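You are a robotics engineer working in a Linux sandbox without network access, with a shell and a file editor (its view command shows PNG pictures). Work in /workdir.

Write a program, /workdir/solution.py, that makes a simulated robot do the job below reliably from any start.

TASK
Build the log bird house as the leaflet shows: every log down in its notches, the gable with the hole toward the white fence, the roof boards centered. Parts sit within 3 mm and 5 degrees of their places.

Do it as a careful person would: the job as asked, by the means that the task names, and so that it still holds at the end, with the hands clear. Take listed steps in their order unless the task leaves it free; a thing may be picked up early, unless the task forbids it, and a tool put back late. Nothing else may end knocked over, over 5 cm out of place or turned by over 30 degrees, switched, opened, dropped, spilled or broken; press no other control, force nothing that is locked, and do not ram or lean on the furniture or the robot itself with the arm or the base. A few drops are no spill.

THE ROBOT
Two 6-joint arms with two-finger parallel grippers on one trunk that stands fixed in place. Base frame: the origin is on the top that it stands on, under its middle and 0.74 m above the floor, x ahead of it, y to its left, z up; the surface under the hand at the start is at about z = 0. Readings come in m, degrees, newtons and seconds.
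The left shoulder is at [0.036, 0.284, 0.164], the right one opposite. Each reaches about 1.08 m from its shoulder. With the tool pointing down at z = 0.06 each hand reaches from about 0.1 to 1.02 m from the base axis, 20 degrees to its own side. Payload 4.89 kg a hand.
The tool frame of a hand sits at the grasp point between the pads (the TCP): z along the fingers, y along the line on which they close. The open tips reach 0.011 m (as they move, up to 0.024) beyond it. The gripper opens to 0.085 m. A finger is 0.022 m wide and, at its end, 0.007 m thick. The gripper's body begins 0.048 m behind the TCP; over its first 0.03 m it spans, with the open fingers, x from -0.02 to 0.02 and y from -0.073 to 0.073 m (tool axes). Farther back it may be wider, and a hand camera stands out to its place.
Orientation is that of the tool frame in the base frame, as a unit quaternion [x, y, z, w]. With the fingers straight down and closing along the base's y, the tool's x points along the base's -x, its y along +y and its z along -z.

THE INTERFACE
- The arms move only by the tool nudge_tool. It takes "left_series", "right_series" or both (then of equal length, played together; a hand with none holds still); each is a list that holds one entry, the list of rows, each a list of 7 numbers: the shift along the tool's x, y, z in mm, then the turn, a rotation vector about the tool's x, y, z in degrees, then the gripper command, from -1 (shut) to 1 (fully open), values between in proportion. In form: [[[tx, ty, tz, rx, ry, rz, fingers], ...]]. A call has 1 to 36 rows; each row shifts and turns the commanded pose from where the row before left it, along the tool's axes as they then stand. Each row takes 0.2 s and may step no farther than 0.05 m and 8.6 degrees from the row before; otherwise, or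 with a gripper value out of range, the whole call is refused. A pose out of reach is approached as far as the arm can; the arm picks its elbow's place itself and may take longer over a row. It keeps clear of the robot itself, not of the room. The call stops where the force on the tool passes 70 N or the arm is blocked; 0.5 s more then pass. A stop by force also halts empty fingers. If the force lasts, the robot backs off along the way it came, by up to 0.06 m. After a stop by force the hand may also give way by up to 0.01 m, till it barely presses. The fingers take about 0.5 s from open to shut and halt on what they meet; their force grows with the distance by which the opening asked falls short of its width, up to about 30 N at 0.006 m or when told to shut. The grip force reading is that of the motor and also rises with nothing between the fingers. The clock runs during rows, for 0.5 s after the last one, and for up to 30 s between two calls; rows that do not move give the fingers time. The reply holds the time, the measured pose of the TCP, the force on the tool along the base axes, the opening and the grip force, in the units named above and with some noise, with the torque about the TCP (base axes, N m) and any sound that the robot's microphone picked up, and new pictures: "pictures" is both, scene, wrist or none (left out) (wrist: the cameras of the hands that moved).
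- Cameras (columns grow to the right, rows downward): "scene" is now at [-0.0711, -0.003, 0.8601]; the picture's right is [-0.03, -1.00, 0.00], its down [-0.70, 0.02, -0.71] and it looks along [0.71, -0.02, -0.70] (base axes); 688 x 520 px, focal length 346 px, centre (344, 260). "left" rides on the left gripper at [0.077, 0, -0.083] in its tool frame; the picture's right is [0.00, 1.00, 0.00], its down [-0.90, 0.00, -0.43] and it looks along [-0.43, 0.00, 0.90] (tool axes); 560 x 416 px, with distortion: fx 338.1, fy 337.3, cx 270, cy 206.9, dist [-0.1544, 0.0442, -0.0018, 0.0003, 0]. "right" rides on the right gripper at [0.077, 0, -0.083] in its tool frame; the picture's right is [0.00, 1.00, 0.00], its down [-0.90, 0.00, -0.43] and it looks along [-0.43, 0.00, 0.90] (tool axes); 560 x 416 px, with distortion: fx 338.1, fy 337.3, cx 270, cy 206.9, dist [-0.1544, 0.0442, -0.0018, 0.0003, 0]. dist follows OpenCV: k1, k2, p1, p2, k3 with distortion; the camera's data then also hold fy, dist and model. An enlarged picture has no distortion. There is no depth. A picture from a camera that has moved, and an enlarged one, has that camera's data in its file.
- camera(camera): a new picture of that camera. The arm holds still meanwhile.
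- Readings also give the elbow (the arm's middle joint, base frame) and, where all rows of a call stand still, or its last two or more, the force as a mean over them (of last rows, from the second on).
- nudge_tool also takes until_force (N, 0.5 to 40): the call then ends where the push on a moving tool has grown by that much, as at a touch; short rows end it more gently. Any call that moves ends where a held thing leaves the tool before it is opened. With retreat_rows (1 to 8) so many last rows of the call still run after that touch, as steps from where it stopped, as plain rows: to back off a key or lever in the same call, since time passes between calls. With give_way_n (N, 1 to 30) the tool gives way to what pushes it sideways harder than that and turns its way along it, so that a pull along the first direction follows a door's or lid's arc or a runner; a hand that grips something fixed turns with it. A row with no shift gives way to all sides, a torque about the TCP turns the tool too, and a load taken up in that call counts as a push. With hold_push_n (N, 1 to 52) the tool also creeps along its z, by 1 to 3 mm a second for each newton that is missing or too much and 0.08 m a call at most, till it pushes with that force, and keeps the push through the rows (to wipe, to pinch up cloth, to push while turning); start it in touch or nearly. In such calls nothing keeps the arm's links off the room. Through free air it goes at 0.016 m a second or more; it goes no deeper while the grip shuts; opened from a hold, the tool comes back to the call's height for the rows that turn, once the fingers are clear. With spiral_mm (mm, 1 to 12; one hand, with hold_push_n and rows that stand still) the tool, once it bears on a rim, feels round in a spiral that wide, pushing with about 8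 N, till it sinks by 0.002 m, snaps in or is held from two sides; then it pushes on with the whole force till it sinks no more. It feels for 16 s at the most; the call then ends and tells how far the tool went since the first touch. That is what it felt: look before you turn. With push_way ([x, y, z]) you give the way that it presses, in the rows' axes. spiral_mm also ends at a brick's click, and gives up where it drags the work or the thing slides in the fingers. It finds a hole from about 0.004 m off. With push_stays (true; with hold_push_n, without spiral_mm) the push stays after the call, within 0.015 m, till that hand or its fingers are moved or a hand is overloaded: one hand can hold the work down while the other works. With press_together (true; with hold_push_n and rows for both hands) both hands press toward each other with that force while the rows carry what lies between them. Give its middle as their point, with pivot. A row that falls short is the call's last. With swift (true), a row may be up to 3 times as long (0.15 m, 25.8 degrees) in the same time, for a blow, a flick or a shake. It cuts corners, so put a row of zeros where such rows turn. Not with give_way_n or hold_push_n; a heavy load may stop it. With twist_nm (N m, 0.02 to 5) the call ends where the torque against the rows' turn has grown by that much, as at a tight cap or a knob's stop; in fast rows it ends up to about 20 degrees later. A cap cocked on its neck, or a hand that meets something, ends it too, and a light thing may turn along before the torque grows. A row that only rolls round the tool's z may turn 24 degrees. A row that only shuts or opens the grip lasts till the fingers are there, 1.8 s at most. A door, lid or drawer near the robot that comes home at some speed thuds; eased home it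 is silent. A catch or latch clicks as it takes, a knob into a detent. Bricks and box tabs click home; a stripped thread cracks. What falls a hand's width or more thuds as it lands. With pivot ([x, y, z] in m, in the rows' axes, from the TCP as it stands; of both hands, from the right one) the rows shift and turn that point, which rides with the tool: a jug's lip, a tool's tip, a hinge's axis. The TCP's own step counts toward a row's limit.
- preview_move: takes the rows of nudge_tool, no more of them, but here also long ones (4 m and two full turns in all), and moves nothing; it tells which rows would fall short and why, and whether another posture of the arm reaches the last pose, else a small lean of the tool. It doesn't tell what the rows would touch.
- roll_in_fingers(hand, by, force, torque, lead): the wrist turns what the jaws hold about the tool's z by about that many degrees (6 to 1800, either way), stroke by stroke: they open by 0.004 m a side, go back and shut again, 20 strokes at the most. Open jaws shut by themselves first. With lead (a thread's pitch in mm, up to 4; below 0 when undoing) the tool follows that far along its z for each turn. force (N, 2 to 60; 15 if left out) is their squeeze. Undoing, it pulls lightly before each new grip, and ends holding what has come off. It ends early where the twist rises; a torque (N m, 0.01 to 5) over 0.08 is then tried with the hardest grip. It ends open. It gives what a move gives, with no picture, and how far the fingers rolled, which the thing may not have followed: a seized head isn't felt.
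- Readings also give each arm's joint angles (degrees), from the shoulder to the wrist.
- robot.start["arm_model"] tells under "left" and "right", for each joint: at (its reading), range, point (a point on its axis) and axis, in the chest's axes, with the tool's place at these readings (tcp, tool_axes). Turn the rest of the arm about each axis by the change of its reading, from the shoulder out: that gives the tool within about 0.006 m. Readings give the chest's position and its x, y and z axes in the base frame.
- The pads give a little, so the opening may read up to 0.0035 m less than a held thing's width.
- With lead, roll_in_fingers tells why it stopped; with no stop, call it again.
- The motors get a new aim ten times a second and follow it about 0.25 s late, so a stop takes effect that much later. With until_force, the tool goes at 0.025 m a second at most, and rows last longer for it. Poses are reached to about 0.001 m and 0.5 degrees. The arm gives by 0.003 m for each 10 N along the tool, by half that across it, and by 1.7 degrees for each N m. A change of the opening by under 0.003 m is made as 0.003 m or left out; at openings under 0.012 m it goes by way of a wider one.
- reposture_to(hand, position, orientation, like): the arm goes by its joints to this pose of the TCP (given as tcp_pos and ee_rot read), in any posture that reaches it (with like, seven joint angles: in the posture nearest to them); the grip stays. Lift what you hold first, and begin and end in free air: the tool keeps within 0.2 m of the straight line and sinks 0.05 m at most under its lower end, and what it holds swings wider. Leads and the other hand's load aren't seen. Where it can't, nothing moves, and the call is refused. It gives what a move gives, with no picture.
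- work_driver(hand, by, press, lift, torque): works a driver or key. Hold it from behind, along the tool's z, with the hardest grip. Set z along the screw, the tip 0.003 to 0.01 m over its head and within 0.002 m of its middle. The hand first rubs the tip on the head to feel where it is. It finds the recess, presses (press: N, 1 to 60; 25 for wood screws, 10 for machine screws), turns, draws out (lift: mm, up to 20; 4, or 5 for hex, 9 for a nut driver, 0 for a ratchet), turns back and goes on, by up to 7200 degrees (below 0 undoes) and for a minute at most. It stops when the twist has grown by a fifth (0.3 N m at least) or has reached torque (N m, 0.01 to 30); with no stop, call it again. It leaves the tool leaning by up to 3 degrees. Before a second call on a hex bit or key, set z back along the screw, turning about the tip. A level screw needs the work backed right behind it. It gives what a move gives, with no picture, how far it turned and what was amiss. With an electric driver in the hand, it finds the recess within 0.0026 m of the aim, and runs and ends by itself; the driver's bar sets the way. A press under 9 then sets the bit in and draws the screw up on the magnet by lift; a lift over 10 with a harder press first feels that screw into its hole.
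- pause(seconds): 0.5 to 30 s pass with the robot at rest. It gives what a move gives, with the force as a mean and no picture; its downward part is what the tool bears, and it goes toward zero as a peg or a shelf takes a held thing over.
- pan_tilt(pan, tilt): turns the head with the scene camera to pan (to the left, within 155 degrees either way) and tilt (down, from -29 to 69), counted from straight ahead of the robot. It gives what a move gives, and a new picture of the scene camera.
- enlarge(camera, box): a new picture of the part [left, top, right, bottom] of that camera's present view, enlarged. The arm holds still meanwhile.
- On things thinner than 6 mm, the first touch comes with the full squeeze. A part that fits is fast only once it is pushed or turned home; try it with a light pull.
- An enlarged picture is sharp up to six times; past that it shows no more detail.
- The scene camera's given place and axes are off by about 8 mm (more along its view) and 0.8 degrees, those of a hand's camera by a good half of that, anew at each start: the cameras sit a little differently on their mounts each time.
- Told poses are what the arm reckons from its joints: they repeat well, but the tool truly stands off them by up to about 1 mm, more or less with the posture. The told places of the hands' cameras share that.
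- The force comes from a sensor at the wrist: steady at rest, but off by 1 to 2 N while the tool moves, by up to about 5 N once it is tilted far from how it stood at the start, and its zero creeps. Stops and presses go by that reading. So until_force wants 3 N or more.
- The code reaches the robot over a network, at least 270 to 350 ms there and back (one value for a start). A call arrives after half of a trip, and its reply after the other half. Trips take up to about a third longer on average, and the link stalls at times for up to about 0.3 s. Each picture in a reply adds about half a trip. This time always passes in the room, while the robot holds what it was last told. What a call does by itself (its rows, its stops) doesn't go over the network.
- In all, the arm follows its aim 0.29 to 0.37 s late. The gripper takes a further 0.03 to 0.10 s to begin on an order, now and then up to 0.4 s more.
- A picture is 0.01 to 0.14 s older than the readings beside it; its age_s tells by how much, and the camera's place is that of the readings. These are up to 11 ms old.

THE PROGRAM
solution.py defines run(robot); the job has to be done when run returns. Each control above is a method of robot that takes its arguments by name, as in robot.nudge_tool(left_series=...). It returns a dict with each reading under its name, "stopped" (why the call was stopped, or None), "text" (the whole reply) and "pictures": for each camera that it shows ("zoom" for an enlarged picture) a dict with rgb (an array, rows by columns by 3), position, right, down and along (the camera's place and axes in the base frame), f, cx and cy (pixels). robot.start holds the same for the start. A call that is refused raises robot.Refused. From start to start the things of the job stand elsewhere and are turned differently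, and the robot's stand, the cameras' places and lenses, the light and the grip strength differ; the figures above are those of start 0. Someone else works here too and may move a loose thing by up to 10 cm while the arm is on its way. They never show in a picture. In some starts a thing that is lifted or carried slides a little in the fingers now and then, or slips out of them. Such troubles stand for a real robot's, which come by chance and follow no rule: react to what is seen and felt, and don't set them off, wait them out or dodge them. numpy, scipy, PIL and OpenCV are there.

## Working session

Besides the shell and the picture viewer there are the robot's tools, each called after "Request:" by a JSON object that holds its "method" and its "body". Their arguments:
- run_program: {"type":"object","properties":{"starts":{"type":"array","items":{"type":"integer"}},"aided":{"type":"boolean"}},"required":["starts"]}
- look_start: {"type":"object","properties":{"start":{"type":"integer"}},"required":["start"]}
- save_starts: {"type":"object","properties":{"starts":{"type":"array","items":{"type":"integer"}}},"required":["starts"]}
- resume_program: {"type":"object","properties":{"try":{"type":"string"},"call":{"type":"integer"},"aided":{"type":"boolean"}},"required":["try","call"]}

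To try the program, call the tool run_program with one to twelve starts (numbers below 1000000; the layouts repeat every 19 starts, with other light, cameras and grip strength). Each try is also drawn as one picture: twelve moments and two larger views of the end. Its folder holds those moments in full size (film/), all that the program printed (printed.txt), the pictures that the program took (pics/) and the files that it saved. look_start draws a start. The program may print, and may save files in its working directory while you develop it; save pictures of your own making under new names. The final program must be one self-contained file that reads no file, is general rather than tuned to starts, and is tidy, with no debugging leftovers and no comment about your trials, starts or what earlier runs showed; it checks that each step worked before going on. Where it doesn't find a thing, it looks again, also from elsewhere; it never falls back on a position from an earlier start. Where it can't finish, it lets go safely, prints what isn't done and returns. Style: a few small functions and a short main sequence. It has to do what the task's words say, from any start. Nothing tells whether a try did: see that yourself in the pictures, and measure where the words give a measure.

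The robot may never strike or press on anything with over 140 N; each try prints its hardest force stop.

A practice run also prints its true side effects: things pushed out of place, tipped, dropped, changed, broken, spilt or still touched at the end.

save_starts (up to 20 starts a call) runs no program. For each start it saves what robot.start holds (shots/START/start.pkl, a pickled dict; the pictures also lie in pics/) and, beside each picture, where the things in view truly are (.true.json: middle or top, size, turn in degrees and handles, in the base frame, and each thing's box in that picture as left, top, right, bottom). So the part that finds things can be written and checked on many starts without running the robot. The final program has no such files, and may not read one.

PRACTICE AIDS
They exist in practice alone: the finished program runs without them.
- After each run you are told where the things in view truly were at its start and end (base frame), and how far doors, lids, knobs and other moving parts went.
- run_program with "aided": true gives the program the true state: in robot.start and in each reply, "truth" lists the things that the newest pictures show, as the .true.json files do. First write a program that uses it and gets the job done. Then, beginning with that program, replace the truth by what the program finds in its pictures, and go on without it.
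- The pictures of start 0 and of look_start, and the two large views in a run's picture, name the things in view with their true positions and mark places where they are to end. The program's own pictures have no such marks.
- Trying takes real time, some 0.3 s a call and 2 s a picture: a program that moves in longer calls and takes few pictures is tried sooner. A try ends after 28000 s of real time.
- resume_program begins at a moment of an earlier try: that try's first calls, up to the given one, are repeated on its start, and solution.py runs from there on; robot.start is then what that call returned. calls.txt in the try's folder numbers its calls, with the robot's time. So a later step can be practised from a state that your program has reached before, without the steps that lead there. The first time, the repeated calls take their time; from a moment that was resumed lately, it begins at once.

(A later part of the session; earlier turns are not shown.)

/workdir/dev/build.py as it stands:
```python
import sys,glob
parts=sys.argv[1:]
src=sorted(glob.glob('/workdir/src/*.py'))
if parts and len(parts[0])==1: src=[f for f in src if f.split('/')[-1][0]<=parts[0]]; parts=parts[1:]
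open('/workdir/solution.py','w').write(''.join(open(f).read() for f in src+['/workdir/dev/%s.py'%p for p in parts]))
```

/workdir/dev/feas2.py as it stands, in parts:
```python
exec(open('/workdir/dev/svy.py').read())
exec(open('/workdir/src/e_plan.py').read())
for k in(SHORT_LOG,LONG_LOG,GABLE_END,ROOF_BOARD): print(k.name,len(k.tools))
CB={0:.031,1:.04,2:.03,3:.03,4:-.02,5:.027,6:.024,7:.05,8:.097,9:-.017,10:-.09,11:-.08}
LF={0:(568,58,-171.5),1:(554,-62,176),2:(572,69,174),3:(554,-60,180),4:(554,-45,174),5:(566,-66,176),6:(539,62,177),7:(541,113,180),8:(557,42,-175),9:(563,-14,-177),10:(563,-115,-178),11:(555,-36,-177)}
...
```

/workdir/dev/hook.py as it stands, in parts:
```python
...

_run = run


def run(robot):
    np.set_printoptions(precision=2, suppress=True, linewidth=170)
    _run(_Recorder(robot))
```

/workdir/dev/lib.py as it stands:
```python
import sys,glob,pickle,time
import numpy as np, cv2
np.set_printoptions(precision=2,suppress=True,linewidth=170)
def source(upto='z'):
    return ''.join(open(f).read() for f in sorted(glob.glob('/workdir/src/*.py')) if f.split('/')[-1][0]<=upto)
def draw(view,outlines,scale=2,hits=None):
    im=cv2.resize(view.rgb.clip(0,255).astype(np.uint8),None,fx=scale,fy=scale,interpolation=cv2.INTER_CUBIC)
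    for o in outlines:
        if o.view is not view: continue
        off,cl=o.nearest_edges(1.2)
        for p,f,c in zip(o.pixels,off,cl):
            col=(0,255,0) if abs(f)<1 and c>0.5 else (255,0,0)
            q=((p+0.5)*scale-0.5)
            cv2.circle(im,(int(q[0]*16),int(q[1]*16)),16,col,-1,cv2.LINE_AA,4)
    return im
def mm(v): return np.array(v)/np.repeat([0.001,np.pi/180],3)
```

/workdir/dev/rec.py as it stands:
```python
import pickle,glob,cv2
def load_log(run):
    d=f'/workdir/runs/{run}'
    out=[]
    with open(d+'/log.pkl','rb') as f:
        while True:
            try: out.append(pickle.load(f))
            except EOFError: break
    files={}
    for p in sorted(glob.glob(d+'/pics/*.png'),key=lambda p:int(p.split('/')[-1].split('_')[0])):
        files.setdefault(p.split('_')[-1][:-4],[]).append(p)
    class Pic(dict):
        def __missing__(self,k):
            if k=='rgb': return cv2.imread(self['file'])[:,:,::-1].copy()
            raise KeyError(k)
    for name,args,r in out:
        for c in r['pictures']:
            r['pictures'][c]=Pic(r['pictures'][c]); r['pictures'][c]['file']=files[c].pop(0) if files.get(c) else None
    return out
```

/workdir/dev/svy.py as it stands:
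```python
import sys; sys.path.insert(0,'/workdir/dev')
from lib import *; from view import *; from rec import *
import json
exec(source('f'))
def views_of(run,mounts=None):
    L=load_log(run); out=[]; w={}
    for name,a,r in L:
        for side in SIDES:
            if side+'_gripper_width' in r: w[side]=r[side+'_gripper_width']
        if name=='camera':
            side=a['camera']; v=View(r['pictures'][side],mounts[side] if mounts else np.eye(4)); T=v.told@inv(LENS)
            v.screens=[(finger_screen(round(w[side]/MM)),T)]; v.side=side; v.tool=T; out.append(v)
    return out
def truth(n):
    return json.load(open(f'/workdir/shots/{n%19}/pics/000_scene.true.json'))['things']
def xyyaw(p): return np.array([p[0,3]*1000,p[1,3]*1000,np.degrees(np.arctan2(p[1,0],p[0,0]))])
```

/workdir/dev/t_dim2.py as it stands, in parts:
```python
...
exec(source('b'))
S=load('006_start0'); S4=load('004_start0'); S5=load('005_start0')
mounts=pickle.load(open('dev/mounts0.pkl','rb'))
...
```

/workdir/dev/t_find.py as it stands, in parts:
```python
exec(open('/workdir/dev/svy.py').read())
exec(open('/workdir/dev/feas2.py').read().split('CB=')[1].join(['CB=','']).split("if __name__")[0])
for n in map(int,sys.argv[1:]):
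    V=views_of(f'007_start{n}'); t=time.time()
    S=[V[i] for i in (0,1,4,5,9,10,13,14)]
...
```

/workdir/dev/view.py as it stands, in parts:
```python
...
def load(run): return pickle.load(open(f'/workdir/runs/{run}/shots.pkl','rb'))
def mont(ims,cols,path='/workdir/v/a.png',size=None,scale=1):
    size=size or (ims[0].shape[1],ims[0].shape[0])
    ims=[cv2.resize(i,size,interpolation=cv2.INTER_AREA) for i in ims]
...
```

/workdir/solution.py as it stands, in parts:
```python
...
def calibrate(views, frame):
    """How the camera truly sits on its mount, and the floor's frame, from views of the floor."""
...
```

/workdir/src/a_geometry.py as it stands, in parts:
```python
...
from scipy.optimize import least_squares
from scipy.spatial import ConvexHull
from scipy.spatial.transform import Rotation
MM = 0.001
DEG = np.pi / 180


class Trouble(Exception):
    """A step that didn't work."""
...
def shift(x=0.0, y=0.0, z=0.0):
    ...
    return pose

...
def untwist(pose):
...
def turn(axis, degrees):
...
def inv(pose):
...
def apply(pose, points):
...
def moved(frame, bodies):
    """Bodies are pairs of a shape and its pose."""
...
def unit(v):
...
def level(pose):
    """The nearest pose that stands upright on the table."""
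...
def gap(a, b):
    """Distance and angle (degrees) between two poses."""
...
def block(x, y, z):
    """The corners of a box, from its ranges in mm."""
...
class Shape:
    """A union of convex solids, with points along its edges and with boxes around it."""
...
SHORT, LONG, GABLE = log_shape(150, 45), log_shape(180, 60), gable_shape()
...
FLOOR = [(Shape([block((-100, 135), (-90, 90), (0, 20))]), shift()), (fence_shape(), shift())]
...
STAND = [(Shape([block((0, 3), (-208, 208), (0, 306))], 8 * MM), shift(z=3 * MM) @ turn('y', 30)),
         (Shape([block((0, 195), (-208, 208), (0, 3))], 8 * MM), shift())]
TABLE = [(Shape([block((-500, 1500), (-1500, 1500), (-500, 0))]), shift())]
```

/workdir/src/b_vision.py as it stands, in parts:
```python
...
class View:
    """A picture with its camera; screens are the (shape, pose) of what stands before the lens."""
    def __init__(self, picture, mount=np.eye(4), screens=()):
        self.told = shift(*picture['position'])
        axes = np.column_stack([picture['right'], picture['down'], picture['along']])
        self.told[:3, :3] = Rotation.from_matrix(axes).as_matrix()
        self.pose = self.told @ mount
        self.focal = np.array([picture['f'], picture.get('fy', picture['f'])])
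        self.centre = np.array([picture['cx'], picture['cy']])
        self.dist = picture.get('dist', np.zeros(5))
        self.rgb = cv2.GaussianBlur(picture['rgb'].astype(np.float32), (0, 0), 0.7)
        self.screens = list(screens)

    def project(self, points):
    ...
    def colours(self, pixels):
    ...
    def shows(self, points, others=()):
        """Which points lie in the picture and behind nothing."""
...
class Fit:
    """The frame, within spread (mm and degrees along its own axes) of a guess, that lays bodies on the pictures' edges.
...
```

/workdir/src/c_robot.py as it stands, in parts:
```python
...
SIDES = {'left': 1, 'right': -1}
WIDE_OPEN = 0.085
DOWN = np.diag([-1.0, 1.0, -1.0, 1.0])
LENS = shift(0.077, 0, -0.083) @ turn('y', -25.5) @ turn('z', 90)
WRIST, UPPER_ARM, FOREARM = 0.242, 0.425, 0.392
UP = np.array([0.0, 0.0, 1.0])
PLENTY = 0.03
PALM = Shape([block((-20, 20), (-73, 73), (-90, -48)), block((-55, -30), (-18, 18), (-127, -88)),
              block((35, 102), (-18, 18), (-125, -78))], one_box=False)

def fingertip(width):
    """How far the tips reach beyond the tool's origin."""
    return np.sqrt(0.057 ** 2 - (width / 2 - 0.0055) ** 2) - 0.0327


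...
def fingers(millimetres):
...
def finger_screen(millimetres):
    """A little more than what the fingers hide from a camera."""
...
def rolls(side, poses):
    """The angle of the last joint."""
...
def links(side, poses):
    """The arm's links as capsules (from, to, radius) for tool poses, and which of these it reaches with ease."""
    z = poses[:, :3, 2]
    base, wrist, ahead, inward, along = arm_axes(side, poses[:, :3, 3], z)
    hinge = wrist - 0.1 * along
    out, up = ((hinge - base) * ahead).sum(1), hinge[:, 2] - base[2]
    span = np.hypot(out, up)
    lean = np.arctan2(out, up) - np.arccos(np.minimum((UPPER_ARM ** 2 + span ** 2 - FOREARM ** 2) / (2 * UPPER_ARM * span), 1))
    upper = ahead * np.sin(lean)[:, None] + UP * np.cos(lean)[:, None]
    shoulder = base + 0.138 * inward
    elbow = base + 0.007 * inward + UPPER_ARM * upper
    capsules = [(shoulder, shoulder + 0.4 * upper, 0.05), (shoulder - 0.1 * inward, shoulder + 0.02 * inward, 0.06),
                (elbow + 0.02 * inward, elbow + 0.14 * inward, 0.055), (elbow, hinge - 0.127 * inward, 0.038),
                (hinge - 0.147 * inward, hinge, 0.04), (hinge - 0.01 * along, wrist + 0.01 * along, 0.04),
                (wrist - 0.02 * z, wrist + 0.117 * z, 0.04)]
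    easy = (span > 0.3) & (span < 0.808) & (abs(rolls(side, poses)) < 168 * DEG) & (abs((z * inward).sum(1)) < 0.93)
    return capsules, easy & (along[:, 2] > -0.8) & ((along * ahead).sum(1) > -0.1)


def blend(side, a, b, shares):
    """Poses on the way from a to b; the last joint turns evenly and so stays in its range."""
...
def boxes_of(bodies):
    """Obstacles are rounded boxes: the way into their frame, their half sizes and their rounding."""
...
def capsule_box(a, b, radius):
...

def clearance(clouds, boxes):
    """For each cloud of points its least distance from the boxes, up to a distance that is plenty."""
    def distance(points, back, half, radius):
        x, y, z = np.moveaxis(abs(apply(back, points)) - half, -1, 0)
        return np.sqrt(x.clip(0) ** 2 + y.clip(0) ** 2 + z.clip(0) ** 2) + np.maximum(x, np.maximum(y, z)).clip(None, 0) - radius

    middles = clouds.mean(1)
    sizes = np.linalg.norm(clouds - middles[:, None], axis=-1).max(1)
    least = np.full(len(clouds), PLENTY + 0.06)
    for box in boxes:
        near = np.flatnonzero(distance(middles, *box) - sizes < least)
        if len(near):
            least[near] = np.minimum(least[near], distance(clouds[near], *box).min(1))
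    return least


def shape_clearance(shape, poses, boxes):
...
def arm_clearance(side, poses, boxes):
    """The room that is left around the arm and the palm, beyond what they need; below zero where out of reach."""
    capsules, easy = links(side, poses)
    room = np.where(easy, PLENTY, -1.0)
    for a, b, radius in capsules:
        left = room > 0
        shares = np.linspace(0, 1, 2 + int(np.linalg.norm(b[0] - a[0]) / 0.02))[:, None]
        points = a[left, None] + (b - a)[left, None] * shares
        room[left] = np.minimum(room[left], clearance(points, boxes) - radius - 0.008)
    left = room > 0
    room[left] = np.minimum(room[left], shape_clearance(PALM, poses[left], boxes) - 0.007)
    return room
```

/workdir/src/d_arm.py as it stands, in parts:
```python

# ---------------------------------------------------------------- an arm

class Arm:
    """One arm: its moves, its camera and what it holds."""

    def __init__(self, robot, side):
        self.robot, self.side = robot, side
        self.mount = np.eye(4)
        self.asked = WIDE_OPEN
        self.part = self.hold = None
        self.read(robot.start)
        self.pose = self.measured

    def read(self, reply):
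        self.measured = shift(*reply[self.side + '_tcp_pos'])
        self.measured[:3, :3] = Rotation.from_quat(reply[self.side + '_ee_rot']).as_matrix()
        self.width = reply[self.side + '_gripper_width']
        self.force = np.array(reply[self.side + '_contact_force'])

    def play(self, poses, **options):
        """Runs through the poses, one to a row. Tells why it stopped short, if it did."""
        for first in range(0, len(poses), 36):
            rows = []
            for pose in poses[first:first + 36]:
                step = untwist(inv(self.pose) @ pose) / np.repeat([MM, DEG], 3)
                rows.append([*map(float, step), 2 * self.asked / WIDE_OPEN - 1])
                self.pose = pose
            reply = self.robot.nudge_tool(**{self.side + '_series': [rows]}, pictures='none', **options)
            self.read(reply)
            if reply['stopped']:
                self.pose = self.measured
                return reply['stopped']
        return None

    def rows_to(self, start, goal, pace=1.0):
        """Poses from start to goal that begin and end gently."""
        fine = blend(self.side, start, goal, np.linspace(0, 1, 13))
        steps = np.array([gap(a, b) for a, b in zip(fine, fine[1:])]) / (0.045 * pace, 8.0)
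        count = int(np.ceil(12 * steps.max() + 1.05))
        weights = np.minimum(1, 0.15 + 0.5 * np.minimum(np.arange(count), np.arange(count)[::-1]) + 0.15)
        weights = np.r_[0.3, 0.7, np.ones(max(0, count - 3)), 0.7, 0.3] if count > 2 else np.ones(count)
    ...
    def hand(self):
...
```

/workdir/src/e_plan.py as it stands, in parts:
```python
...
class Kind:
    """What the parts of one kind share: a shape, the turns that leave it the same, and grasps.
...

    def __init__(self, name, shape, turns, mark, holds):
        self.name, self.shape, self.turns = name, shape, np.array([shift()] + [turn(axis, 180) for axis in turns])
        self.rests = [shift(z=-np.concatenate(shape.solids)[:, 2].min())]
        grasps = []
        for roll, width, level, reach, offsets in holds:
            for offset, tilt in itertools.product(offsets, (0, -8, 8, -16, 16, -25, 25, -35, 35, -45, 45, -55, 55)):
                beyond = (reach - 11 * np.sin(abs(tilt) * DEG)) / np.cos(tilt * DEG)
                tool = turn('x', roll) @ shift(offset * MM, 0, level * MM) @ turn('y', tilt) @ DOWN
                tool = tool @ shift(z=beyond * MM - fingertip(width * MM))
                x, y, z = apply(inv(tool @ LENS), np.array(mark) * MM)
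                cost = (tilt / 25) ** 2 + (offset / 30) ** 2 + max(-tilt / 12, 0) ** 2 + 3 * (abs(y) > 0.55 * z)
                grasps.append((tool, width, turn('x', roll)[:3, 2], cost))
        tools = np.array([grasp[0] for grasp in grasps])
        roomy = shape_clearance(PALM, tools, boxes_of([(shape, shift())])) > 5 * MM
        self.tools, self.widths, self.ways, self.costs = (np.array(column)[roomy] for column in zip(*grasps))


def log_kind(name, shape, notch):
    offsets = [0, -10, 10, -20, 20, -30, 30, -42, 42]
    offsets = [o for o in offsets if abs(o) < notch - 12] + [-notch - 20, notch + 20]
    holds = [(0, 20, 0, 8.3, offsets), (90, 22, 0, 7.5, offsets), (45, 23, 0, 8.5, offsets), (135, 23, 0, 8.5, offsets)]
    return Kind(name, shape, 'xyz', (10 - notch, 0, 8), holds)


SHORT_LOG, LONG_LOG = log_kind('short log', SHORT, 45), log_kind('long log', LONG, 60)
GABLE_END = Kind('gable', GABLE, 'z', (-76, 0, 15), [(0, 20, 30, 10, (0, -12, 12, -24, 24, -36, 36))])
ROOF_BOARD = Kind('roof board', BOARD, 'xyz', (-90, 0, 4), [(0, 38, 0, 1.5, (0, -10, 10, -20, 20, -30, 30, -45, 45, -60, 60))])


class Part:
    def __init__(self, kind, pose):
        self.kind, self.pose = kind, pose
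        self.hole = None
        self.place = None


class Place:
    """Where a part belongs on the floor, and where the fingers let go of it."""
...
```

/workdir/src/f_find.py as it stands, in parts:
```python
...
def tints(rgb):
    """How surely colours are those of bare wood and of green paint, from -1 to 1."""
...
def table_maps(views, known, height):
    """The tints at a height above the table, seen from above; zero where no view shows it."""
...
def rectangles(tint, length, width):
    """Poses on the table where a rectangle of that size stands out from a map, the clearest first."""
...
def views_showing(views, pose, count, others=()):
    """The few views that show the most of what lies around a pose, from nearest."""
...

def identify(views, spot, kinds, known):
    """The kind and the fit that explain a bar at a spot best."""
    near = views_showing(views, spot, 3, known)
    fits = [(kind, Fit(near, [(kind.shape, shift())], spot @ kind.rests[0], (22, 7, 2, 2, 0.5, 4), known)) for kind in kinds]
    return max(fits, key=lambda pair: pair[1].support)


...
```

```bash
cd /workdir; cat > /tmp/m.py <<'E'
exec(open('/workdir/dev/svy.py').read())
def edge(v,x,z):
    ys=np.arange(-1.0,-0.45,0.0005); xs=np.linspace(x-0.08,x+0.05,14)
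    P=np.stack(np.meshgrid(xs,ys,[z],indexing='ij'),-1)[:,:,0]
    ok=v.shows(P).all(0); c=v.colours(v.project(P)).mean(0); d=np.linalg.norm(np.gradient(c,axis=0),axis=1)*ok
    return ys[d.argmax()]
for n in (0,1,2,3,5,6,7,8):
    V=views_of(f'007_start{n}')
    print(n,V[9].pose[:3,3],V[14].pose[:3,3],[(z,round(edge(V[9],.62,z)*1000),round(edge(V[14],.7,z)*1000)) for z in (0.09,0.12,0.15,0.175,0.2)])
S=load('006_start0'); print(type(S),len(S),type(S[38]))
ims=[]
for i in (38,39,40):
    p=S[i]; p=p if isinstance(p,dict) and 'rgb' in p else [q for q in p if isinstance(q,dict) and 'rgb' in q][0]
    ims.append(p['rgb']); print(p['position'],p['along'])
mont(ims,3)
E
python3 /tmp/m.py
```

```text
0 [ 0.52 -0.42  0.5 ] [ 0.74 -0.52  0.48] [(0.09, -636, -631), (0.12, -620, -622), (0.15, -605, -614), (0.175, -592, -607), (0.2, -579, -599)]
1 [ 0.52 -0.42  0.5 ] [ 0.74 -0.52  0.48] [(0.09, -632, -632), (0.12, -616, -623), (0.15, -601, -614), (0.175, -588, -607), (0.2, -576, -600)]
2 [ 0.52 -0.42  0.5 ] [ 0.74 -0.52  0.47] [(0.09, -630, -634), (0.12, -615, -625), (0.15, -600, -616), (0.175, -587, -609), (0.2, -574, -602)]
3 [ 0.52 -0.42  0.5 ] [ 0.74 -0.52  0.48] [(0.09, -636, -624), (0.12, -620, -616), (0.15, -605, -608), (0.175, -592, -601), (0.2, -579, -595)]
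5 [ 0.52 -0.42  0.5 ] [ 0.74 -0.52  0.47] [(0.09, -631, -630), (0.12, -615, -622), (0.15, -600, -613), (0.175, -587, -606), (0.2, -575, -599)]
6 [ 0.52 -0.42  0.5 ] [ 0.74 -0.52  0.47] [(0.09, -630, -636), (0.12, -614, -627), (0.15, -599, -618), (0.175, -587, -611), (0.2, -574, -603)]
7 [ 0.52 -0.42  0.5 ] [ 0.74 -0.52  0.47] [(0.09, -637, -632), (0.12, -622, -623), (0.15, -606, -614), (0.175, -593, -607), (0.2, -580, -600)]
8 [ 0.52 -0.42  0.5 ] [ 0.74 -0.52  0.48] [(0.09, -589, -575), (0.12, -576, -571), (0.15, -564, -566), (0.175, -554, -563), (0.2, -544, -559)]
<class 'list'> 41 <class 'tuple'>
[ 0.66 -0.3   0.45] [-0.   -0.72 -0.7 ]
[ 0.74 -0.31  0.33] [ 0.41 -0.71 -0.57]
[ 0.52 -0.29  0.43] [-0.14 -0.81 -0.57]
```

View /workdir/v/a.png

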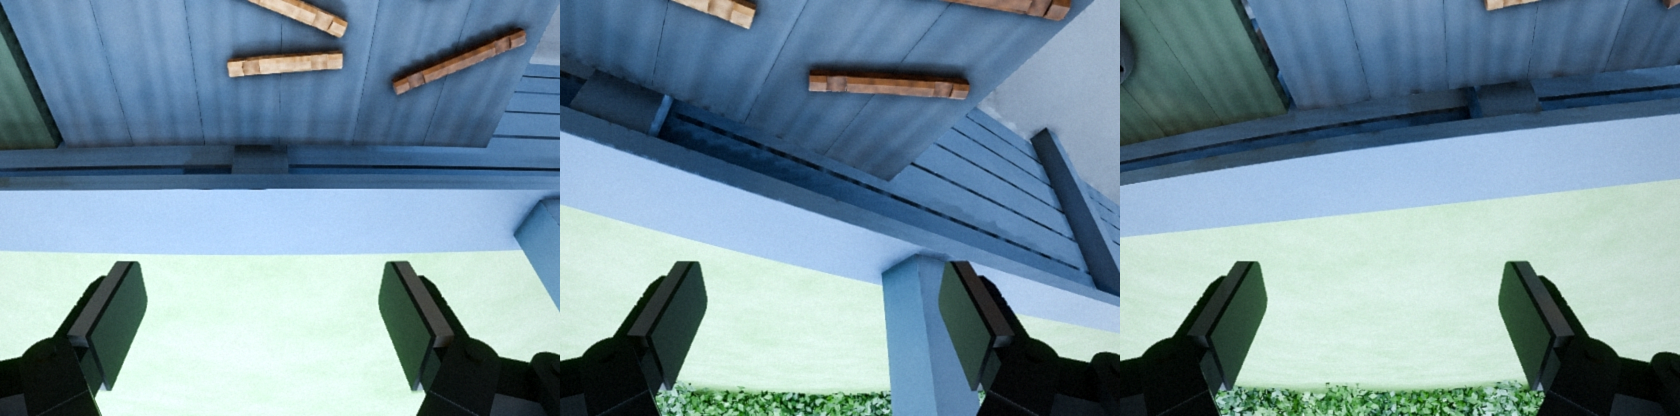

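```bash
cd /workdir; cat > /tmp/m.py <<'E'
exec(open('/workdir/dev/svy.py').read())
M=pickle.load(open('/workdir/dev/mounts0.pkl','rb')); m=M['right'] if not isinstance(M['right'],tuple) else M['right'][0]
print(mm(untwist(m)))
def edges(v,x,z):
    ys=np.arange(-1.0,-0.45,0.0005); xs=np.linspace(x-0.08,x+0.05,14)
    P=np.stack(np.meshgrid(xs,ys,[z],indexing='ij'),-1)[:,:,0]
    ok=v.shows(P).all(0); c=v.colours(v.project(P)).mean(0); d=np.linalg.norm(np.gradient(c,axis=0),axis=1)*ok
    a=d.argmax(); d[max(a-30,0):]=0
    return round(ys[a]*1000),round(ys[d.argmax()]*1000)
S=load('006_start0'); V=views_of('007_start0',{'left':m,'right':m})
vs=[View([q for q in S[i] if isinstance(q,dict) and 'rgb' in q][0],m) for i in (38,39,40)]+[V[9],V[14]]
for z in (0.07,0.09,0.11,0.13,0.15,0.175): print(z,[edges(v,.72,z) for v in vs])
E
python3 /tmp/m.py
```

```text
[3.66 1.17 0.09 0.01 0.03 0.45]
0.07 [(-652, -822), (-658, -832), (-655, -826), (-642, -746), (-635, -1000)]
0.09 [(-633, -794), (-632, -793), (-635, -797), (-632, -739), (-629, -1000)]
0.11 [(-615, -767), (-605, -753), (-615, -767), (-622, -724), (-624, -1000)]
0.13 [(-597, -740), (-578, -713), (-595, -738), (-611, -752), (-618, -1000)]
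0.15 [(-578, -713), (-673, -811), (-576, -708), (-601, -736), (-612, -1000)]
0.175 [(-555, -679), (-764, -902), (-551, -672), (-588, -716), (-605, -1000)]
```

```bash
cd /workdir
python3 - <<'E'
p='/workdir/src/a_geometry.py'; s=open(p).read()
s=s.replace('''TABLE = [''','''
# The porch rail's origin is under its inner edge; a post stands on it.
RAIL_TOP = [(Shape([block((400, 950), (-162, 0), (89, 90))], 10 * MM), shift())]
RAIL = [(Shape([block((-500, 1500), (-162, 0), (0, 90)), block((950, 1150), (-162, -20), (90, 1000))], one_box=False), shift())]
TABLE = [''')
open(p,'w').write(s)
p='/workdir/src/f_find.py'; s=open(p).read()
s=s.replace('''def identify(''','''def find_stand(views, x, yaws):
    """The fit of a leaflet stand that stands about x ahead."""
    guesses = [shift(x, y) @ turn('z', yaw) for y in np.arange(-0.18, 0.19, 0.06) for yaw in yaws]
    fits = [Fit([view], STAND, guess, (35, 35, 4, 0.5, 0.5, 5)) for guess in guesses for view in views]
    best = sorted(fits, key=lambda fit: -fit.support)[:4]
    return max((Fit(views, STAND, level(fit.pose), (12, 12, 2, 0.3, 0.3, 2)) for fit in best), key=lambda fit: fit.support)


def find_rail(views):
    fits = [Fit(views, RAIL_TOP, shift(0, y), (0.1, 30, 5, 0.5, 0.3, 0.5)) for y in np.arange(-0.8, -0.5, 0.05)]
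    return max(fits, key=lambda fit: fit.support)


def identify(''')
open(p,'w').write(s)
E
cat > dev/t_stand.py <<'E'
exec(open('/workdir/dev/svy.py').read())
exec(open('/workdir/dev/feas2.py').read().split('CB=')[1].join(['CB=','']).split("if __name__")[0])
ims=[]
for n in map(int,sys.argv[1:]):
    V=views_of(f'007_start{n}'); t=time.time()
    S=[V[6],V[15]]
    a=find_stand(S,0.07,(0,)); b=find_stand(S,0.555,(172,180,188)); r=find_rail([V[9]])
    print(n,xyyaw(a.pose),'%.2f'%a.match,CB[n],xyyaw(b.pose),'%.2f'%b.match,LF[n],'rail %.0f %.2f'%(r.pose[1,3]*1000,r.match),'%.1fs'%(time.time()-t))
    if n in(0,7,10,11): ims+=[draw(v,a.outlines+b.outlines,1) for v in S]
mont(ims,4,scale=0.8)
E
python3 dev/t_stand.py 0 1 2 3 4 5 6 7 8 9 10 11
```

```text
0 [76.67 33.03 -2.35] 0.83 0.031 [ 567.92   58.41 -171.55] 0.81 (568, 58, -171.5) rail -634 0.78 1.9s
1 [68.91 42.23 -2.45] 0.79 0.04 [554.26 -52.34 175.65] 0.77 (554, -62, 176) rail -633 0.77 1.9s
2 [72.53 31.15 -3.15] 0.66 0.03 [571.71  67.77 174.19] 0.61 (572, 69, 174) rail -626 0.71 1.7s
3 [77.   31.69 -0.8 ] 0.52 0.03 [ 554.58  -58.27 -178.8 ] 0.59 (554, -60, 180) rail -632 0.78 1.7s
4 [ 65.9  -20.72   0.88] 0.69 -0.02 [553.8  -46.19 174.08] 0.84 (554, -45, 174) rail -685 0.72 1.8s
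5 [72.83 24.61 -2.79] 0.67 0.027 [566.9  -56.45 176.26] 0.76 (566, -66, 176) rail -635 0.77 1.8s
6 [68.37 37.77 -1.74] 0.80 0.024 [541.34  74.22 176.89] 0.62 (539, 62, 177) rail -639 0.80 1.7s
7 [74.45 41.28 -0.97] 0.45 0.05 [ 540.59  113.37 -179.61] 0.64 (541, 113, 180) rail -635 0.73 1.8s
8 [87.04 97.23 -5.2 ] 0.78 0.097 [ 556.39   42.59 -175.06] 0.71 (557, 42, -175) rail -585 0.80 1.8s
9 [ 69.26 -18.65   1.41] 0.63 -0.017 [ 561.08  -14.95 -176.48] 0.50 (563, -14, -177) rail -685 0.75 1.9s
10 [ 76.67 -94.16   5.37] 0.75 -0.09 [ 562.74 -126.03 -178.48] 0.59 (563, -115, -178) rail -735 0.69 1.9s
11 [ 82.72 -82.53   5.44] 0.75 -0.08 [ 555.48  -45.43 -177.66] 0.78 (555, -36, -177) rail -734 0.70 1.9s
```

View /workdir/v/a.png

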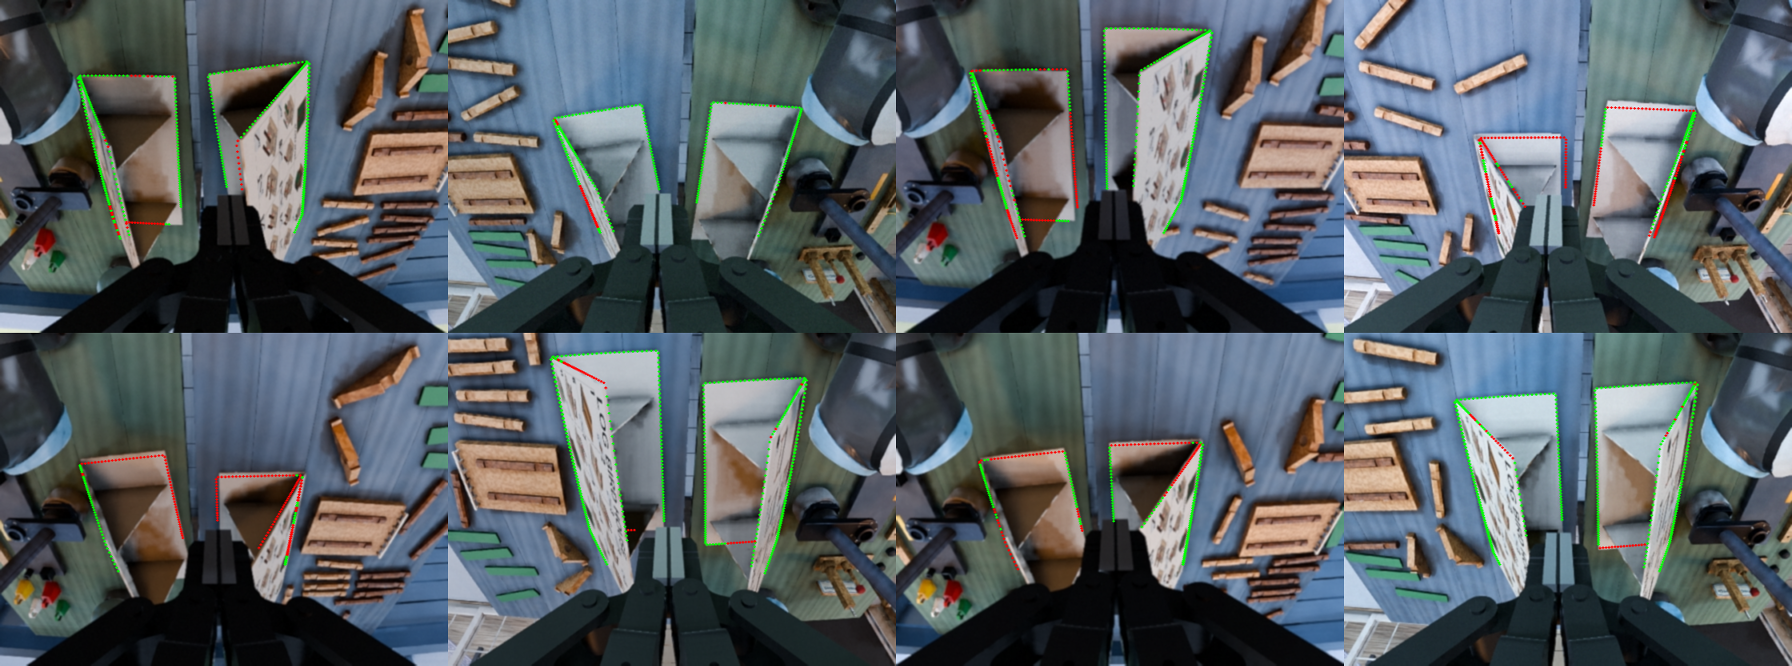

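```bash
cd /workdir; python3 - <<'E'
p='/workdir/src/c_robot.py'; s=open(p).read()
s=s.replace('''    """The arm's links as capsules (from, to, radius) for tool poses, and which of these it reaches with ease."""''','''    """The arm's links as capsules (from, to, radius) for tool poses, and how far within easy reach these are."""''')
s=s.replace('''    easy = (span > 0.3) & (span < 0.808) & (abs(rolls(side, poses)) < 168 * DEG) & (abs((z * inward).sum(1)) < 0.93)
    return capsules, easy & (along[:, 2] > -0.8) & ((along * ahead).sum(1) > -0.1)''','''    limits = [span - 0.3, 2 * (0.808 - span), 0.1 * (168 * DEG - abs(rolls(side, poses))),
              0.3 * (0.93 - abs((z * inward).sum(1))), 0.2 * (along[:, 2] + 0.8), 0.2 * ((along * ahead).sum(1) + 0.1)]
    return capsules, np.min(limits, 0)''')
s=s.replace('''    capsules, easy = links(side, poses)
    room = np.where(easy, PLENTY, -1.0)
    for a, b, radius in capsules:
        left = room > 0
''','''    capsules, room = links(side, poses)
    room = np.minimum(room, PLENTY)
    for a, b, radius in capsules:
        left = room > -0.02
''')
s=s.replace('''    left = room > 0
    room[left] = np.minimum(room[left], shape_clearance(PALM''','''    left = room > -0.02
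    room[left] = np.minimum(room[left], shape_clearance(PALM''')
s=s.replace('''def clearance(clouds''','''def arm_boxes(side, pose, width):
    capsules = [capsule_box(a[0], b[0], radius) for a, b, radius in links(side, pose[None])[0]]
    return capsules + boxes_of([(PALM, pose), (fingers(round(width / MM)), pose)])


def clearance(clouds''')
s=s.replace('''WRIST, UPPER''','''WRIST, UPPER''')
s=s.replace('''def fingertip(width):''','''def pointing(x, y, z, yaw=0, tilt=0, lean=0):
    """A tool's pose; with no tilt or lean its fingers point straight down."""
    return shift(x, y, z) @ turn('z', yaw) @ turn('y', tilt) @ turn('x', lean) @ DOWN


def fingertip(width):''')
open(p,'w').write(s)

open('/workdir/src/d_arm.py','w').write('''

# ---------------------------------------------------------------- an arm

class Arm:
    """One arm: its moves, its camera and what it holds (part, at the pose hold within the tool's frame)."""

    def __init__(self, robot, side):
        self.robot, self.side = robot, side
        self.rest = pointing(0.45, 0.3 * SIDES[side], 0.42)
        self.mount, self.bias = np.eye(4), np.zeros(3)
        self.asked = WIDE_OPEN
        self.part = self.hold = None
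        self.read(robot.start)
        self.pose = self.measured

    def read(self, reply):
        self.measured = shift(*(reply[self.side + '_tcp_pos'] + self.bias))
        self.measured[:3, :3] = Rotation.from_quat(reply[self.side + '_ee_rot']).as_matrix()
        self.width = reply[self.side + '_gripper_width']
        self.force = np.array(reply[self.side + '_contact_force'])  #D

    def play(self, poses, **options):
        """Runs through the poses, one to a row. Tells why it stopped short, if it did."""
        for first in range(0, len(poses), 36):
            rows = []
            for pose in poses[first:first + 36]:
                step = untwist(inv(self.pose) @ pose) / np.repeat([MM, DEG], 3)
                rows.append([*map(float, step), 2 * self.asked / WIDE_OPEN - 1])
                self.pose = pose
            reply = self.robot.nudge_tool(**{self.side + '_series': [rows]}, pictures='none', **options)
            self.read(reply)
            if reply['stopped']:
                self.pose = self.measured
                return reply['stopped']
        return None

    def rows_to(self, start, goal, pace):
        """Poses from start to goal that begin and end gently."""
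        fine = blend(self.side, start, goal, np.linspace(0, 1, 13))
        count = int(np.ceil(12 * max(effort(a, b, pace) for a, b in zip(fine, fine[1:])) + 1.05))
        weights = np.r_[0.3, 0.7, np.ones(count - 3), 0.7, 0.3] if count > 2 else np.ones(count)
        return list(blend(self.side, start, goal, np.cumsum(weights) / weights.sum()))

    def follow(self, *goals, pace=1.0, **options):
        stops = [self.pose, *goals]
        return self.play([pose for a, b in zip(stops, stops[1:]) for pose in self.rows_to(a, b, pace)], **options)

    def grip(self, opening):
        self.asked = min(opening, WIDE_OPEN)
        self.play([self.pose])

    def look(self):
        """A view from the hand. Its camera's place tells the tool's pose more steadily than the readings do."""
        reply = self.robot.camera(camera=self.side)
        view = View(reply['pictures'][self.side], self.mount)
        self.pose = view.told @ inv(LENS)
        self.bias = self.pose[:3, 3] - reply[self.side + '_tcp_pos']
        self.read(reply)
        view.screens = [(finger_screen(round(self.width / MM)), self.pose)]
        return view

    def room(self, poses, boxes):
        """The room that is left around the arm, its fingers and what they hold."""
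        room = arm_clearance(self.side, poses, boxes)
        near = room > -0.02
        tips = shape_clearance(fingers(round(max(self.asked, self.width) / MM)), poses[near], boxes)
        if self.part:
            tips = np.minimum(tips, shape_clearance(self.part.kind.shape, poses[near] @ self.hold, boxes))
        room[near] = np.minimum(room[near], tips - 3 * MM)
        return room

    def route(self, goal, boxes):
        """The stops on the best way to a goal: short, and well clear of the boxes."""
        stops = [self.pose, goal, self.rest]
        for end in (self.pose, goal):
            stops += [shift(z=rise) @ end for rise in (0.04, 0.1, 0.18)]
            stops += list(blend(self.side, shift(z=0.04) @ end, self.rest, np.array([0.15, 0.35, 0.6])))
        rooms = self.room(np.array(stops), boxes)
        costs = np.zeros((len(stops), len(stops)))
        for i, j in itertools.combinations(np.flatnonzero((rooms > 0) | (np.arange(len(stops)) < 2)), 2):
            rows = effort(stops[i], stops[j], 1) + abs(np.ptp(rolls(self.side, np.array([stops[i], stops[j]])))) / (16 * DEG)
            room = self.room(blend(self.side, stops[i], stops[j], np.linspace(0, 1, 4 + int(2 * rows))), boxes)
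            if room.min() > min(0, rooms[i] - MM, rooms[j] - MM):
                costs[i, j] = 3 + rows * (1 + 6 * np.mean((1 - room / PLENTY) ** 2))
        before = shortest_path(costs, directed=False, indices=1, return_predecessors=True)[1]
        if before[0] < 0:
            raise Trouble(f'the {self.side} arm finds no free way')
        way = [before[0]]
        while way[-1] != 1:
            way.append(before[way[-1]])
        return [stops[i] for i in way]


def effort(a, b, pace):
    """How many rows it takes from one pose to another."""
    distance, angle = gap(a, b)
    return max(distance / (0.045 * pace), angle / 8)
''')
p='/workdir/src/a_geometry.py'; s=open(p).read()
s=s.replace("from scipy.spatial import ConvexHull","from scipy.sparse.csgraph import shortest_path\nfrom scipy.spatial import ConvexHull")
open(p,'w').write(s)

p='/workdir/src/f_find.py'; s=open(p).read()
i=s.index('def identify(')
s=s[:i]+'''def stands_out(fit, tint):
    """Whether a fitted outline has the tint within it, and less of it around."""
    inside, outside = (np.concatenate([tints(o.view.colours(o.pixels[None] + o.normals * step))[tint][0] for o in fit.outlines
                                       if len(o.points)]).mean() for step in (-4, 4))
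    return inside > 0.4 and inside - outside > 0.4


def identify(views, spot, kinds, known):
    """The kind and the fit that explain a bar at a spot best."""
    near = views_showing(views, spot, 3, known)
    fits = [(kind, Fit(near, [(kind.shape, shift())], spot @ kind.rests[0], (22, 7, 2, 2, 0.5, 4), known)) for kind in kinds]
    return max(fits, key=lambda pair: pair[1].support)


def find_parts(views, known):
    """The parts that lie loose in the views, apart from the known bodies."""
    found, maps = [], table_maps(views, known, 12 * MM)
    for tint, width in (('wood', 0.022), ('green', 0.038)):
        for spot in itertools.islice(rectangles(maps[tint], 0.16, width), 30):
            kind, fit = identify(views, spot, [kind for kind in KINDS if kind.tint == tint], known)
            if fit.match > 0.45 and stands_out(fit, tint):
                found.append((fit.support, Part(kind, fit.pose)))
                found[-1][1].fit = fit  #D
    parts = []
    for _, part in sorted(found, key=lambda pair: -pair[0]):
        taken = boxes_of([other.body for other in parts])
        if shape_clearance(part.kind.shape, part.pose[None], taken)[0] > -4 * MM:
            parts.append(part)
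    return parts


def ring_contrast(view, gable):
    """How clearly a view shows the rim of a hole on a gable's face."""
    face = np.sign(apply(inv(gable), view.pose[:3, 3])[1])
    around = np.linspace(0, 2 * np.pi, 24, endpoint=False)
    rings = np.array([[(r * np.cos(a), 10 * face, 27.6 + r * np.sin(a)) for a in around] for r in (9, 15)]) * MM
    inner, outer = np.log(view.colours(view.project(apply(gable, rings))) + 15)
    return np.linalg.norm(inner - outer, axis=1).mean()
'''
open(p,'w').write(s)

p='/workdir/src/e_plan.py'; s=open(p).read()
s=s.replace("def __init__(self, name, shape, turns, mark, holds):\n","def __init__(self, name, shape, tint, turns, mark, holds):\n")
s=s.replace("self.name, self.shape, self.turns = name, shape, np.array([shift()] + [turn(axis, 180) for axis in turns])","self.name, self.shape, self.tint = name, shape, tint\n        self.turns = np.array([shift()] + [turn(axis, 180) for axis in turns])")
s=s.replace("Kind(name, shape, 'xyz'","Kind(name, shape, 'wood', 'xyz'").replace("GABLE, 'z'","GABLE, 'wood', 'z'").replace("BOARD, 'xyz'","BOARD, 'green', 'xyz'")
s=s.replace('''

class Part:
    def __init__(self, kind, pose):
        self.kind, self.pose = kind, pose
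        self.hole = None
        self.place = None
''','''KINDS = SHORT_LOG, LONG_LOG, GABLE_END, ROOF_BOARD


class Part:
    """A loose part; hole tells for a gable whether it is the one with the hole."""

    def __init__(self, kind, pose):
        self.kind, self.pose, self.hole = kind, pose, None

    @property
    def body(self):
        return self.kind.shape, self.pose
''')
open(p,'w').write(s)

open('/workdir/src/g_bench.py','w').write('''

# ---------------------------------------------------------------- the bench: what stands where, and looking at it

UNSEEN = [(Shape([block((350, 1200), (-700, 700), (0, 70))]), shift())]
AIMS = np.array([pointing(0, 0, 0, *angles) for angles in itertools.product(range(-180, 180, 30), range(-45, 46, 15), range(-45, 46, 15))])


class Bench:
    """The arms, and the things around them as they were last seen."""

    def __init__(self, robot):
        self.left, self.right = self.arms = [Arm(robot, side) for side in SIDES]
        self.floor = None
        self.stands, self.rail, self.loose, self.built = [], [], [], []

    def house(self):
        """The bodies of the floor and of what is built on it, in the floor's frame."""
        return FLOOR + [(place.kind.shape, place.pose) for place in self.built]

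    def fixtures(self):
        return [body for stand in self.stands for body in moved(stand, STAND)] + moved(self.floor, self.house())

    def boxes(self, arm, but=None, extra=()):
        """All that an arm has to keep clear of."""
        other = self.other(arm)
        bodies = TABLE + self.rail + self.fixtures() + [part.body for part in self.loose if part is not but] + list(extra)
        return boxes_of(bodies) + arm_boxes(other.side, other.pose, other.width)

    def other(self, arm):
        return self.right if arm is self.left else self.left

    def travel(self, arm, goal, extra=()):
        if max(gap(arm.pose, goal) / np.array([MM, 0.3])) > 1:
            why = arm.follow(*arm.route(goal, self.boxes(arm, extra=extra)))
            if why or gap(arm.measured, goal)[0] > 0.015:
                raise Trouble(f'the {arm.side} arm did not get through ({why})')

    def take_turn(self, arm):
        """Gets the other arm out of the way."""
        other = self.other(arm)
        self.travel(other, other.rest)

    def view_of(self, arm, point, distance, wish=None, toward=None):
        """Looks at a point from about that far, with the tool turned as wished or the sight along toward, if there is room."""
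        self.take_turn(arm)
        sight = (LENS @ turn('x', 12))[:3, 2]
        stretches = np.repeat([1, 1.2, 1.45, 1.8], len(AIMS))
        poses = np.tile(AIMS, (4, 1, 1))
        rays = poses[:, :3, :3] @ sight
        poses[:, :3, 3] = point - rays * (distance * stretches)[:, None] - poses[:, :3, :3] @ LENS[:3, 3]
        turns = Rotation.from_matrix(poses[:, :3, :3] @ (arm.pose if wish is None else wish)[:3, :3].T).magnitude()
        costs = (turns / ((150 if wish is None else 30) * DEG)) ** 2 + (np.log(stretches) / 0.2) ** 2
        if wish is None:
            costs += (np.arccos((rays @ unit(-UP if toward is None else toward)).clip(-1, 1)) / (20 * DEG)) ** 2
        boxes = self.boxes(arm, extra=UNSEEN)
        for batch in np.array_split(np.argsort(costs), 12):
            roomy = batch[arm.room(poses[batch], boxes) > 0.015]
            if len(roomy):
                arm.asked = 0
                self.travel(arm, poses[roomy[0]], UNSEEN)
                return arm.look()
        raise Trouble(f'the {arm.side} hand has no room to look')

    def high_views(self, x, y, z, yaw, tilt):
        """A view by each hand from a pose that is above anything on the table."""
        views = []
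        for arm in self.arms:
            s, arm.asked = SIDES[arm.side], 0
            arm.follow(shift(z=max(0, z - arm.pose[2, 3])) @ arm.pose, pointing(x, y * s, z, yaw * s, tilt))
            views.append(arm.look())
            arm.follow(arm.rest)
        return views

    def find_stands(self):
        views = self.high_views(0.36, 0.3, 0.45, -90, -10)
        near = self.stands[0][0, 3] if self.stands else 0.075
        fits = [find_stand(views, near, (-4, 4)), find_stand(views, 0.555, (172, 180, 188))]
        print('stands', [(xyyaw(f.pose), round(f.match, 2)) for f in fits])  #D
        self.stands = [level(fit.pose) for fit in fits if fit.match > 0.35]

    def find_floor(self):
        views = []
        for pose in ((0.68, 0.12, 0.38, 0, 5), (0.73, 0.2, 0.36, -90, 10), (0.6, 0.3, 0.42, 0, 0)):
            views += self.high_views(*pose)
            self.floor = find_floor(views)
            if self.floor is not None:
                return
        raise Trouble('the floor of the bird house is not found')

    def set_camera(self, arm):
        wishes = ((0, 0), (60, 20), (120, 0), (-120, 0), (-60, 20), (0, -20))
        middle = apply(self.floor, np.array([0.0175, 0, 0.02]))
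        views = [self.view_of(arm, middle, 0.27, pointing(0, 0, 0, yaw, tilt)) for yaw, tilt in wishes]
        arm.mount, self.floor = calibrate(views, self.floor)
        print(arm.side, 'mount', untwist(arm.mount) / np.repeat([MM, DEG], 3), xyyaw(self.floor))  #D

    def find_loose(self):
        """Looks over the table for the parts that are not built in yet."""
        views = [self.view_of(arm, np.array([x, y * SIDES[arm.side], 0]), 0.42) for arm in self.arms
                 for x, y in ((0.68, 0.14), (0.92, 0.12), (0.88, 0.42), (0.62, 0.42))]
        rail = find_rail(views[-2:])
        self.rail = moved(shift(0, rail.pose[1, 3]), RAIL) if rail.match > 0.4 else self.rail
        self.loose = find_parts(views, self.fixtures() + self.rail)
        print('rail', xyyaw(rail.pose), rail.match)  #D
        print('loose', len(self.loose), ' | '.join('%s %s %.2f' % (p.kind.name[0], xyyaw(p.pose).round(), p.fit.match) for p in self.loose))  #D

    def find_holes(self):
        for part in self.loose:
            if part.kind is GABLE_END and part.hole is None:
                middle = apply(part.pose, np.array([0, 0, 0.03]))
                arm = self.left if middle[1] > 0 else self.right
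                across = part.pose[:3, 1] * np.sign(part.pose[:3, 1] @ (middle - arm.rest[:3, 3]))
                view = self.view_of(arm, middle, 0.22, toward=across - 1.2 * UP)
                fit = Fit([view], [(GABLE, shift())], part.pose, (6, 6, 1, 1, 0.5, 3), self.fixtures())
                part.hole = ring_contrast(view, fit.pose) > 0.3
                print('gable', xyyaw(fit.pose), fit.match, 'ring', ring_contrast(view, fit.pose))  #D

    def shift_stand(self, goal):
        """Lifts the nearer stand by the top edge of its card and sets it down at the goal."""
        start = self.stands[0]
        edge = STAND[0][1] @ shift(1.5 * MM, 0, 0.3)
        options = []
        for arm, yaw in itertools.product(self.arms, (90, -90)):
            grasp, other = edge @ turn('z', yaw) @ DOWN, self.other(arm)
            around = boxes_of(TABLE + self.fixtures()[len(STAND):]) + arm_boxes(other.side, other.rest, 0)
            room = min(arm_clearance(arm.side, np.array([stand @ grasp, stand @ grasp @ shift(z=-0.06)]),
                                     around + boxes_of(moved(stand, STAND))).min() for stand in (start, goal))
            options.append((room, arm, grasp))
        print('stand options', [o[0] for o in options])  #D
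        room, arm, grasp = max(options, key=lambda option: option[0])
        if room < 0:
            raise Trouble('the stand is out of reach')
        self.take_turn(arm)
        arm.asked = 0.04
        self.travel(arm, start @ grasp @ shift(z=-0.06))
        blocked = arm.follow(start @ grasp, pace=0.3, until_force=6)
        if not blocked:
            arm.grip(0)
            if 1 * MM < arm.width < 6 * MM:
                lift = shift(z=0.01)
                arm.follow(lift @ arm.pose, lift @ goal @ grasp, goal @ grasp, pace=0.25)
                self.stands[0] = goal
            arm.grip(0.04)
        arm.follow(arm.pose @ shift(z=-0.06))
        self.travel(arm, arm.rest)
        self.find_stands()
        return gap(self.stands[0], goal)[0] < 0.015
''')
open('/workdir/dev/main1.py','w').write('''

def run(robot):
    bench = Bench(robot)
    bench.find_stands()
    bench.find_floor()
    print('floor', xyyaw(bench.floor))
    for arm in bench.arms:
        bench.set_camera(arm)
    bench.take_turn(bench.left)
    bench.find_stands()
    home = bench.stands[0]
    leaflet = boxes_of(moved(bench.stands[1], STAND))
    spots = np.array([shift(x) for x in np.arange(0.2, 0.07, -0.005)])
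    goal = spots[np.argmax(shape_clearance(STAND[1][0], spots, leaflet) > 0.012)]
    print('goal', xyyaw(goal), bench.shift_stand(goal))
    bench.find_loose()
    bench.find_holes()
    dump(bench)
    bench.take_turn(bench.left)
    bench.take_turn(bench.right)
    print('back', bench.shift_stand(home))
''')
p='/workdir/dev/hook.py'; s=open(p).read()
s=s.replace('''_run = run
''','''def xyyaw(p):
    return np.array([p[0, 3] * 1000, p[1, 3] * 1000, np.degrees(np.arctan2(p[1, 0], p[0, 0]))]).round(1)


def dump(bench, name='state.pkl'):
    _pickle.dump(dict(floor=bench.floor, stands=bench.stands, rail=[p for _, p in bench.rail], mounts={a.side: a.mount for a in bench.arms},
                      loose=[(p.kind.name, p.pose, p.hole) for p in bench.loose]), open(name, 'wb'))


_run = run
''')
open(p,'w').write(s)
open('/workdir/dev/build.py','w').write('''import sys,glob,re
parts=sys.argv[1:]
src=sorted(glob.glob('/workdir/src/*.py'))
if parts and len(parts[0])==1: src=[f for f in src if f.split('/')[-1][0]<=parts[0]]; parts=parts[1:]
text=''.join(open(f).read() for f in src+['/workdir/dev/%s.py'%p for p in parts])
if not parts: text=''.join(l for l in text.splitlines(True) if not l.rstrip().endswith('#D'))
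open('/workdir/solution.py','w').write(text)
''')
E
python3 dev/build.py g main1 hook; python3 -c "
import pickle,sys
sys.path.insert(0,'/workdir/dev')
from rec import *
L=load_log('007_start0')
print([ (n,list(r.keys())) for n,a,r in L if n=='camera'][0])
import time;t=time.time();exec(open('/workdir/solution.py').read());print(time.time()-t)"
```

```text
('camera', ['stopped', 'text', 'taken', 'pictures'])
0.3158740997314453
```

```bash
cd /workdir; python3 - <<'E'
p='/workdir/src/d_arm.py'; s=open(p).read()
s=s.replace("""        reply = self.robot.camera(camera=self.side)
""","""        reply = self.nudge([np.zeros(6)], pictures='wrist')
""")
s=s.replace('''    def play(self, poses, **options):
        """Runs through the poses, one to a row. Tells why it stopped short, if it did."""
        for first in range(0, len(poses), 36):
            rows = []
            for pose in poses[first:first + 36]:
                step = untwist(inv(self.pose) @ pose) / np.repeat([MM, DEG], 3)
                rows.append([*map(float, step), 2 * self.asked / WIDE_OPEN - 1])
                self.pose = pose
            reply = self.robot.nudge_tool(**{self.side + '_series': [rows]}, pictures='none', **options)
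            self.read(reply)
''','''    def nudge(self, steps, **options):
        rows = [[*map(float, step / STEP_UNITS), 2 * self.asked / WIDE_OPEN - 1] for step in steps]
        return self.robot.nudge_tool(**{self.side + '_series': [rows]}, **options)

    def play(self, poses, **options):
        """Runs through the poses, one to a row. Tells why it stopped short, if it did."""
        for first in range(0, len(poses), 36):
            chain = [self.pose, *poses[first:first + 36]]
            reply = self.nudge([untwist(inv(a) @ b) for a, b in zip(chain, chain[1:])], pictures='none', **options)
            self.read(reply)
            self.pose = chain[-1]
''')
open(p,'w').write(s)
p='/workdir/src/a_geometry.py'; s=open(p).read()
s=s.replace("DEG = np.pi / 180\n","DEG = np.pi / 180\nSTEP_UNITS = np.repeat([MM, DEG], 3)\n")
open(p,'w').write(s)
p='/workdir/src/b_vision.py'; s=open(p).read()
s=s.replace("np.repeat([MM, DEG], 3)","STEP_UNITS")
open(p,'w').write(s)
E
python3 dev/build.py g main1 hook
```

```text
(no output)
```

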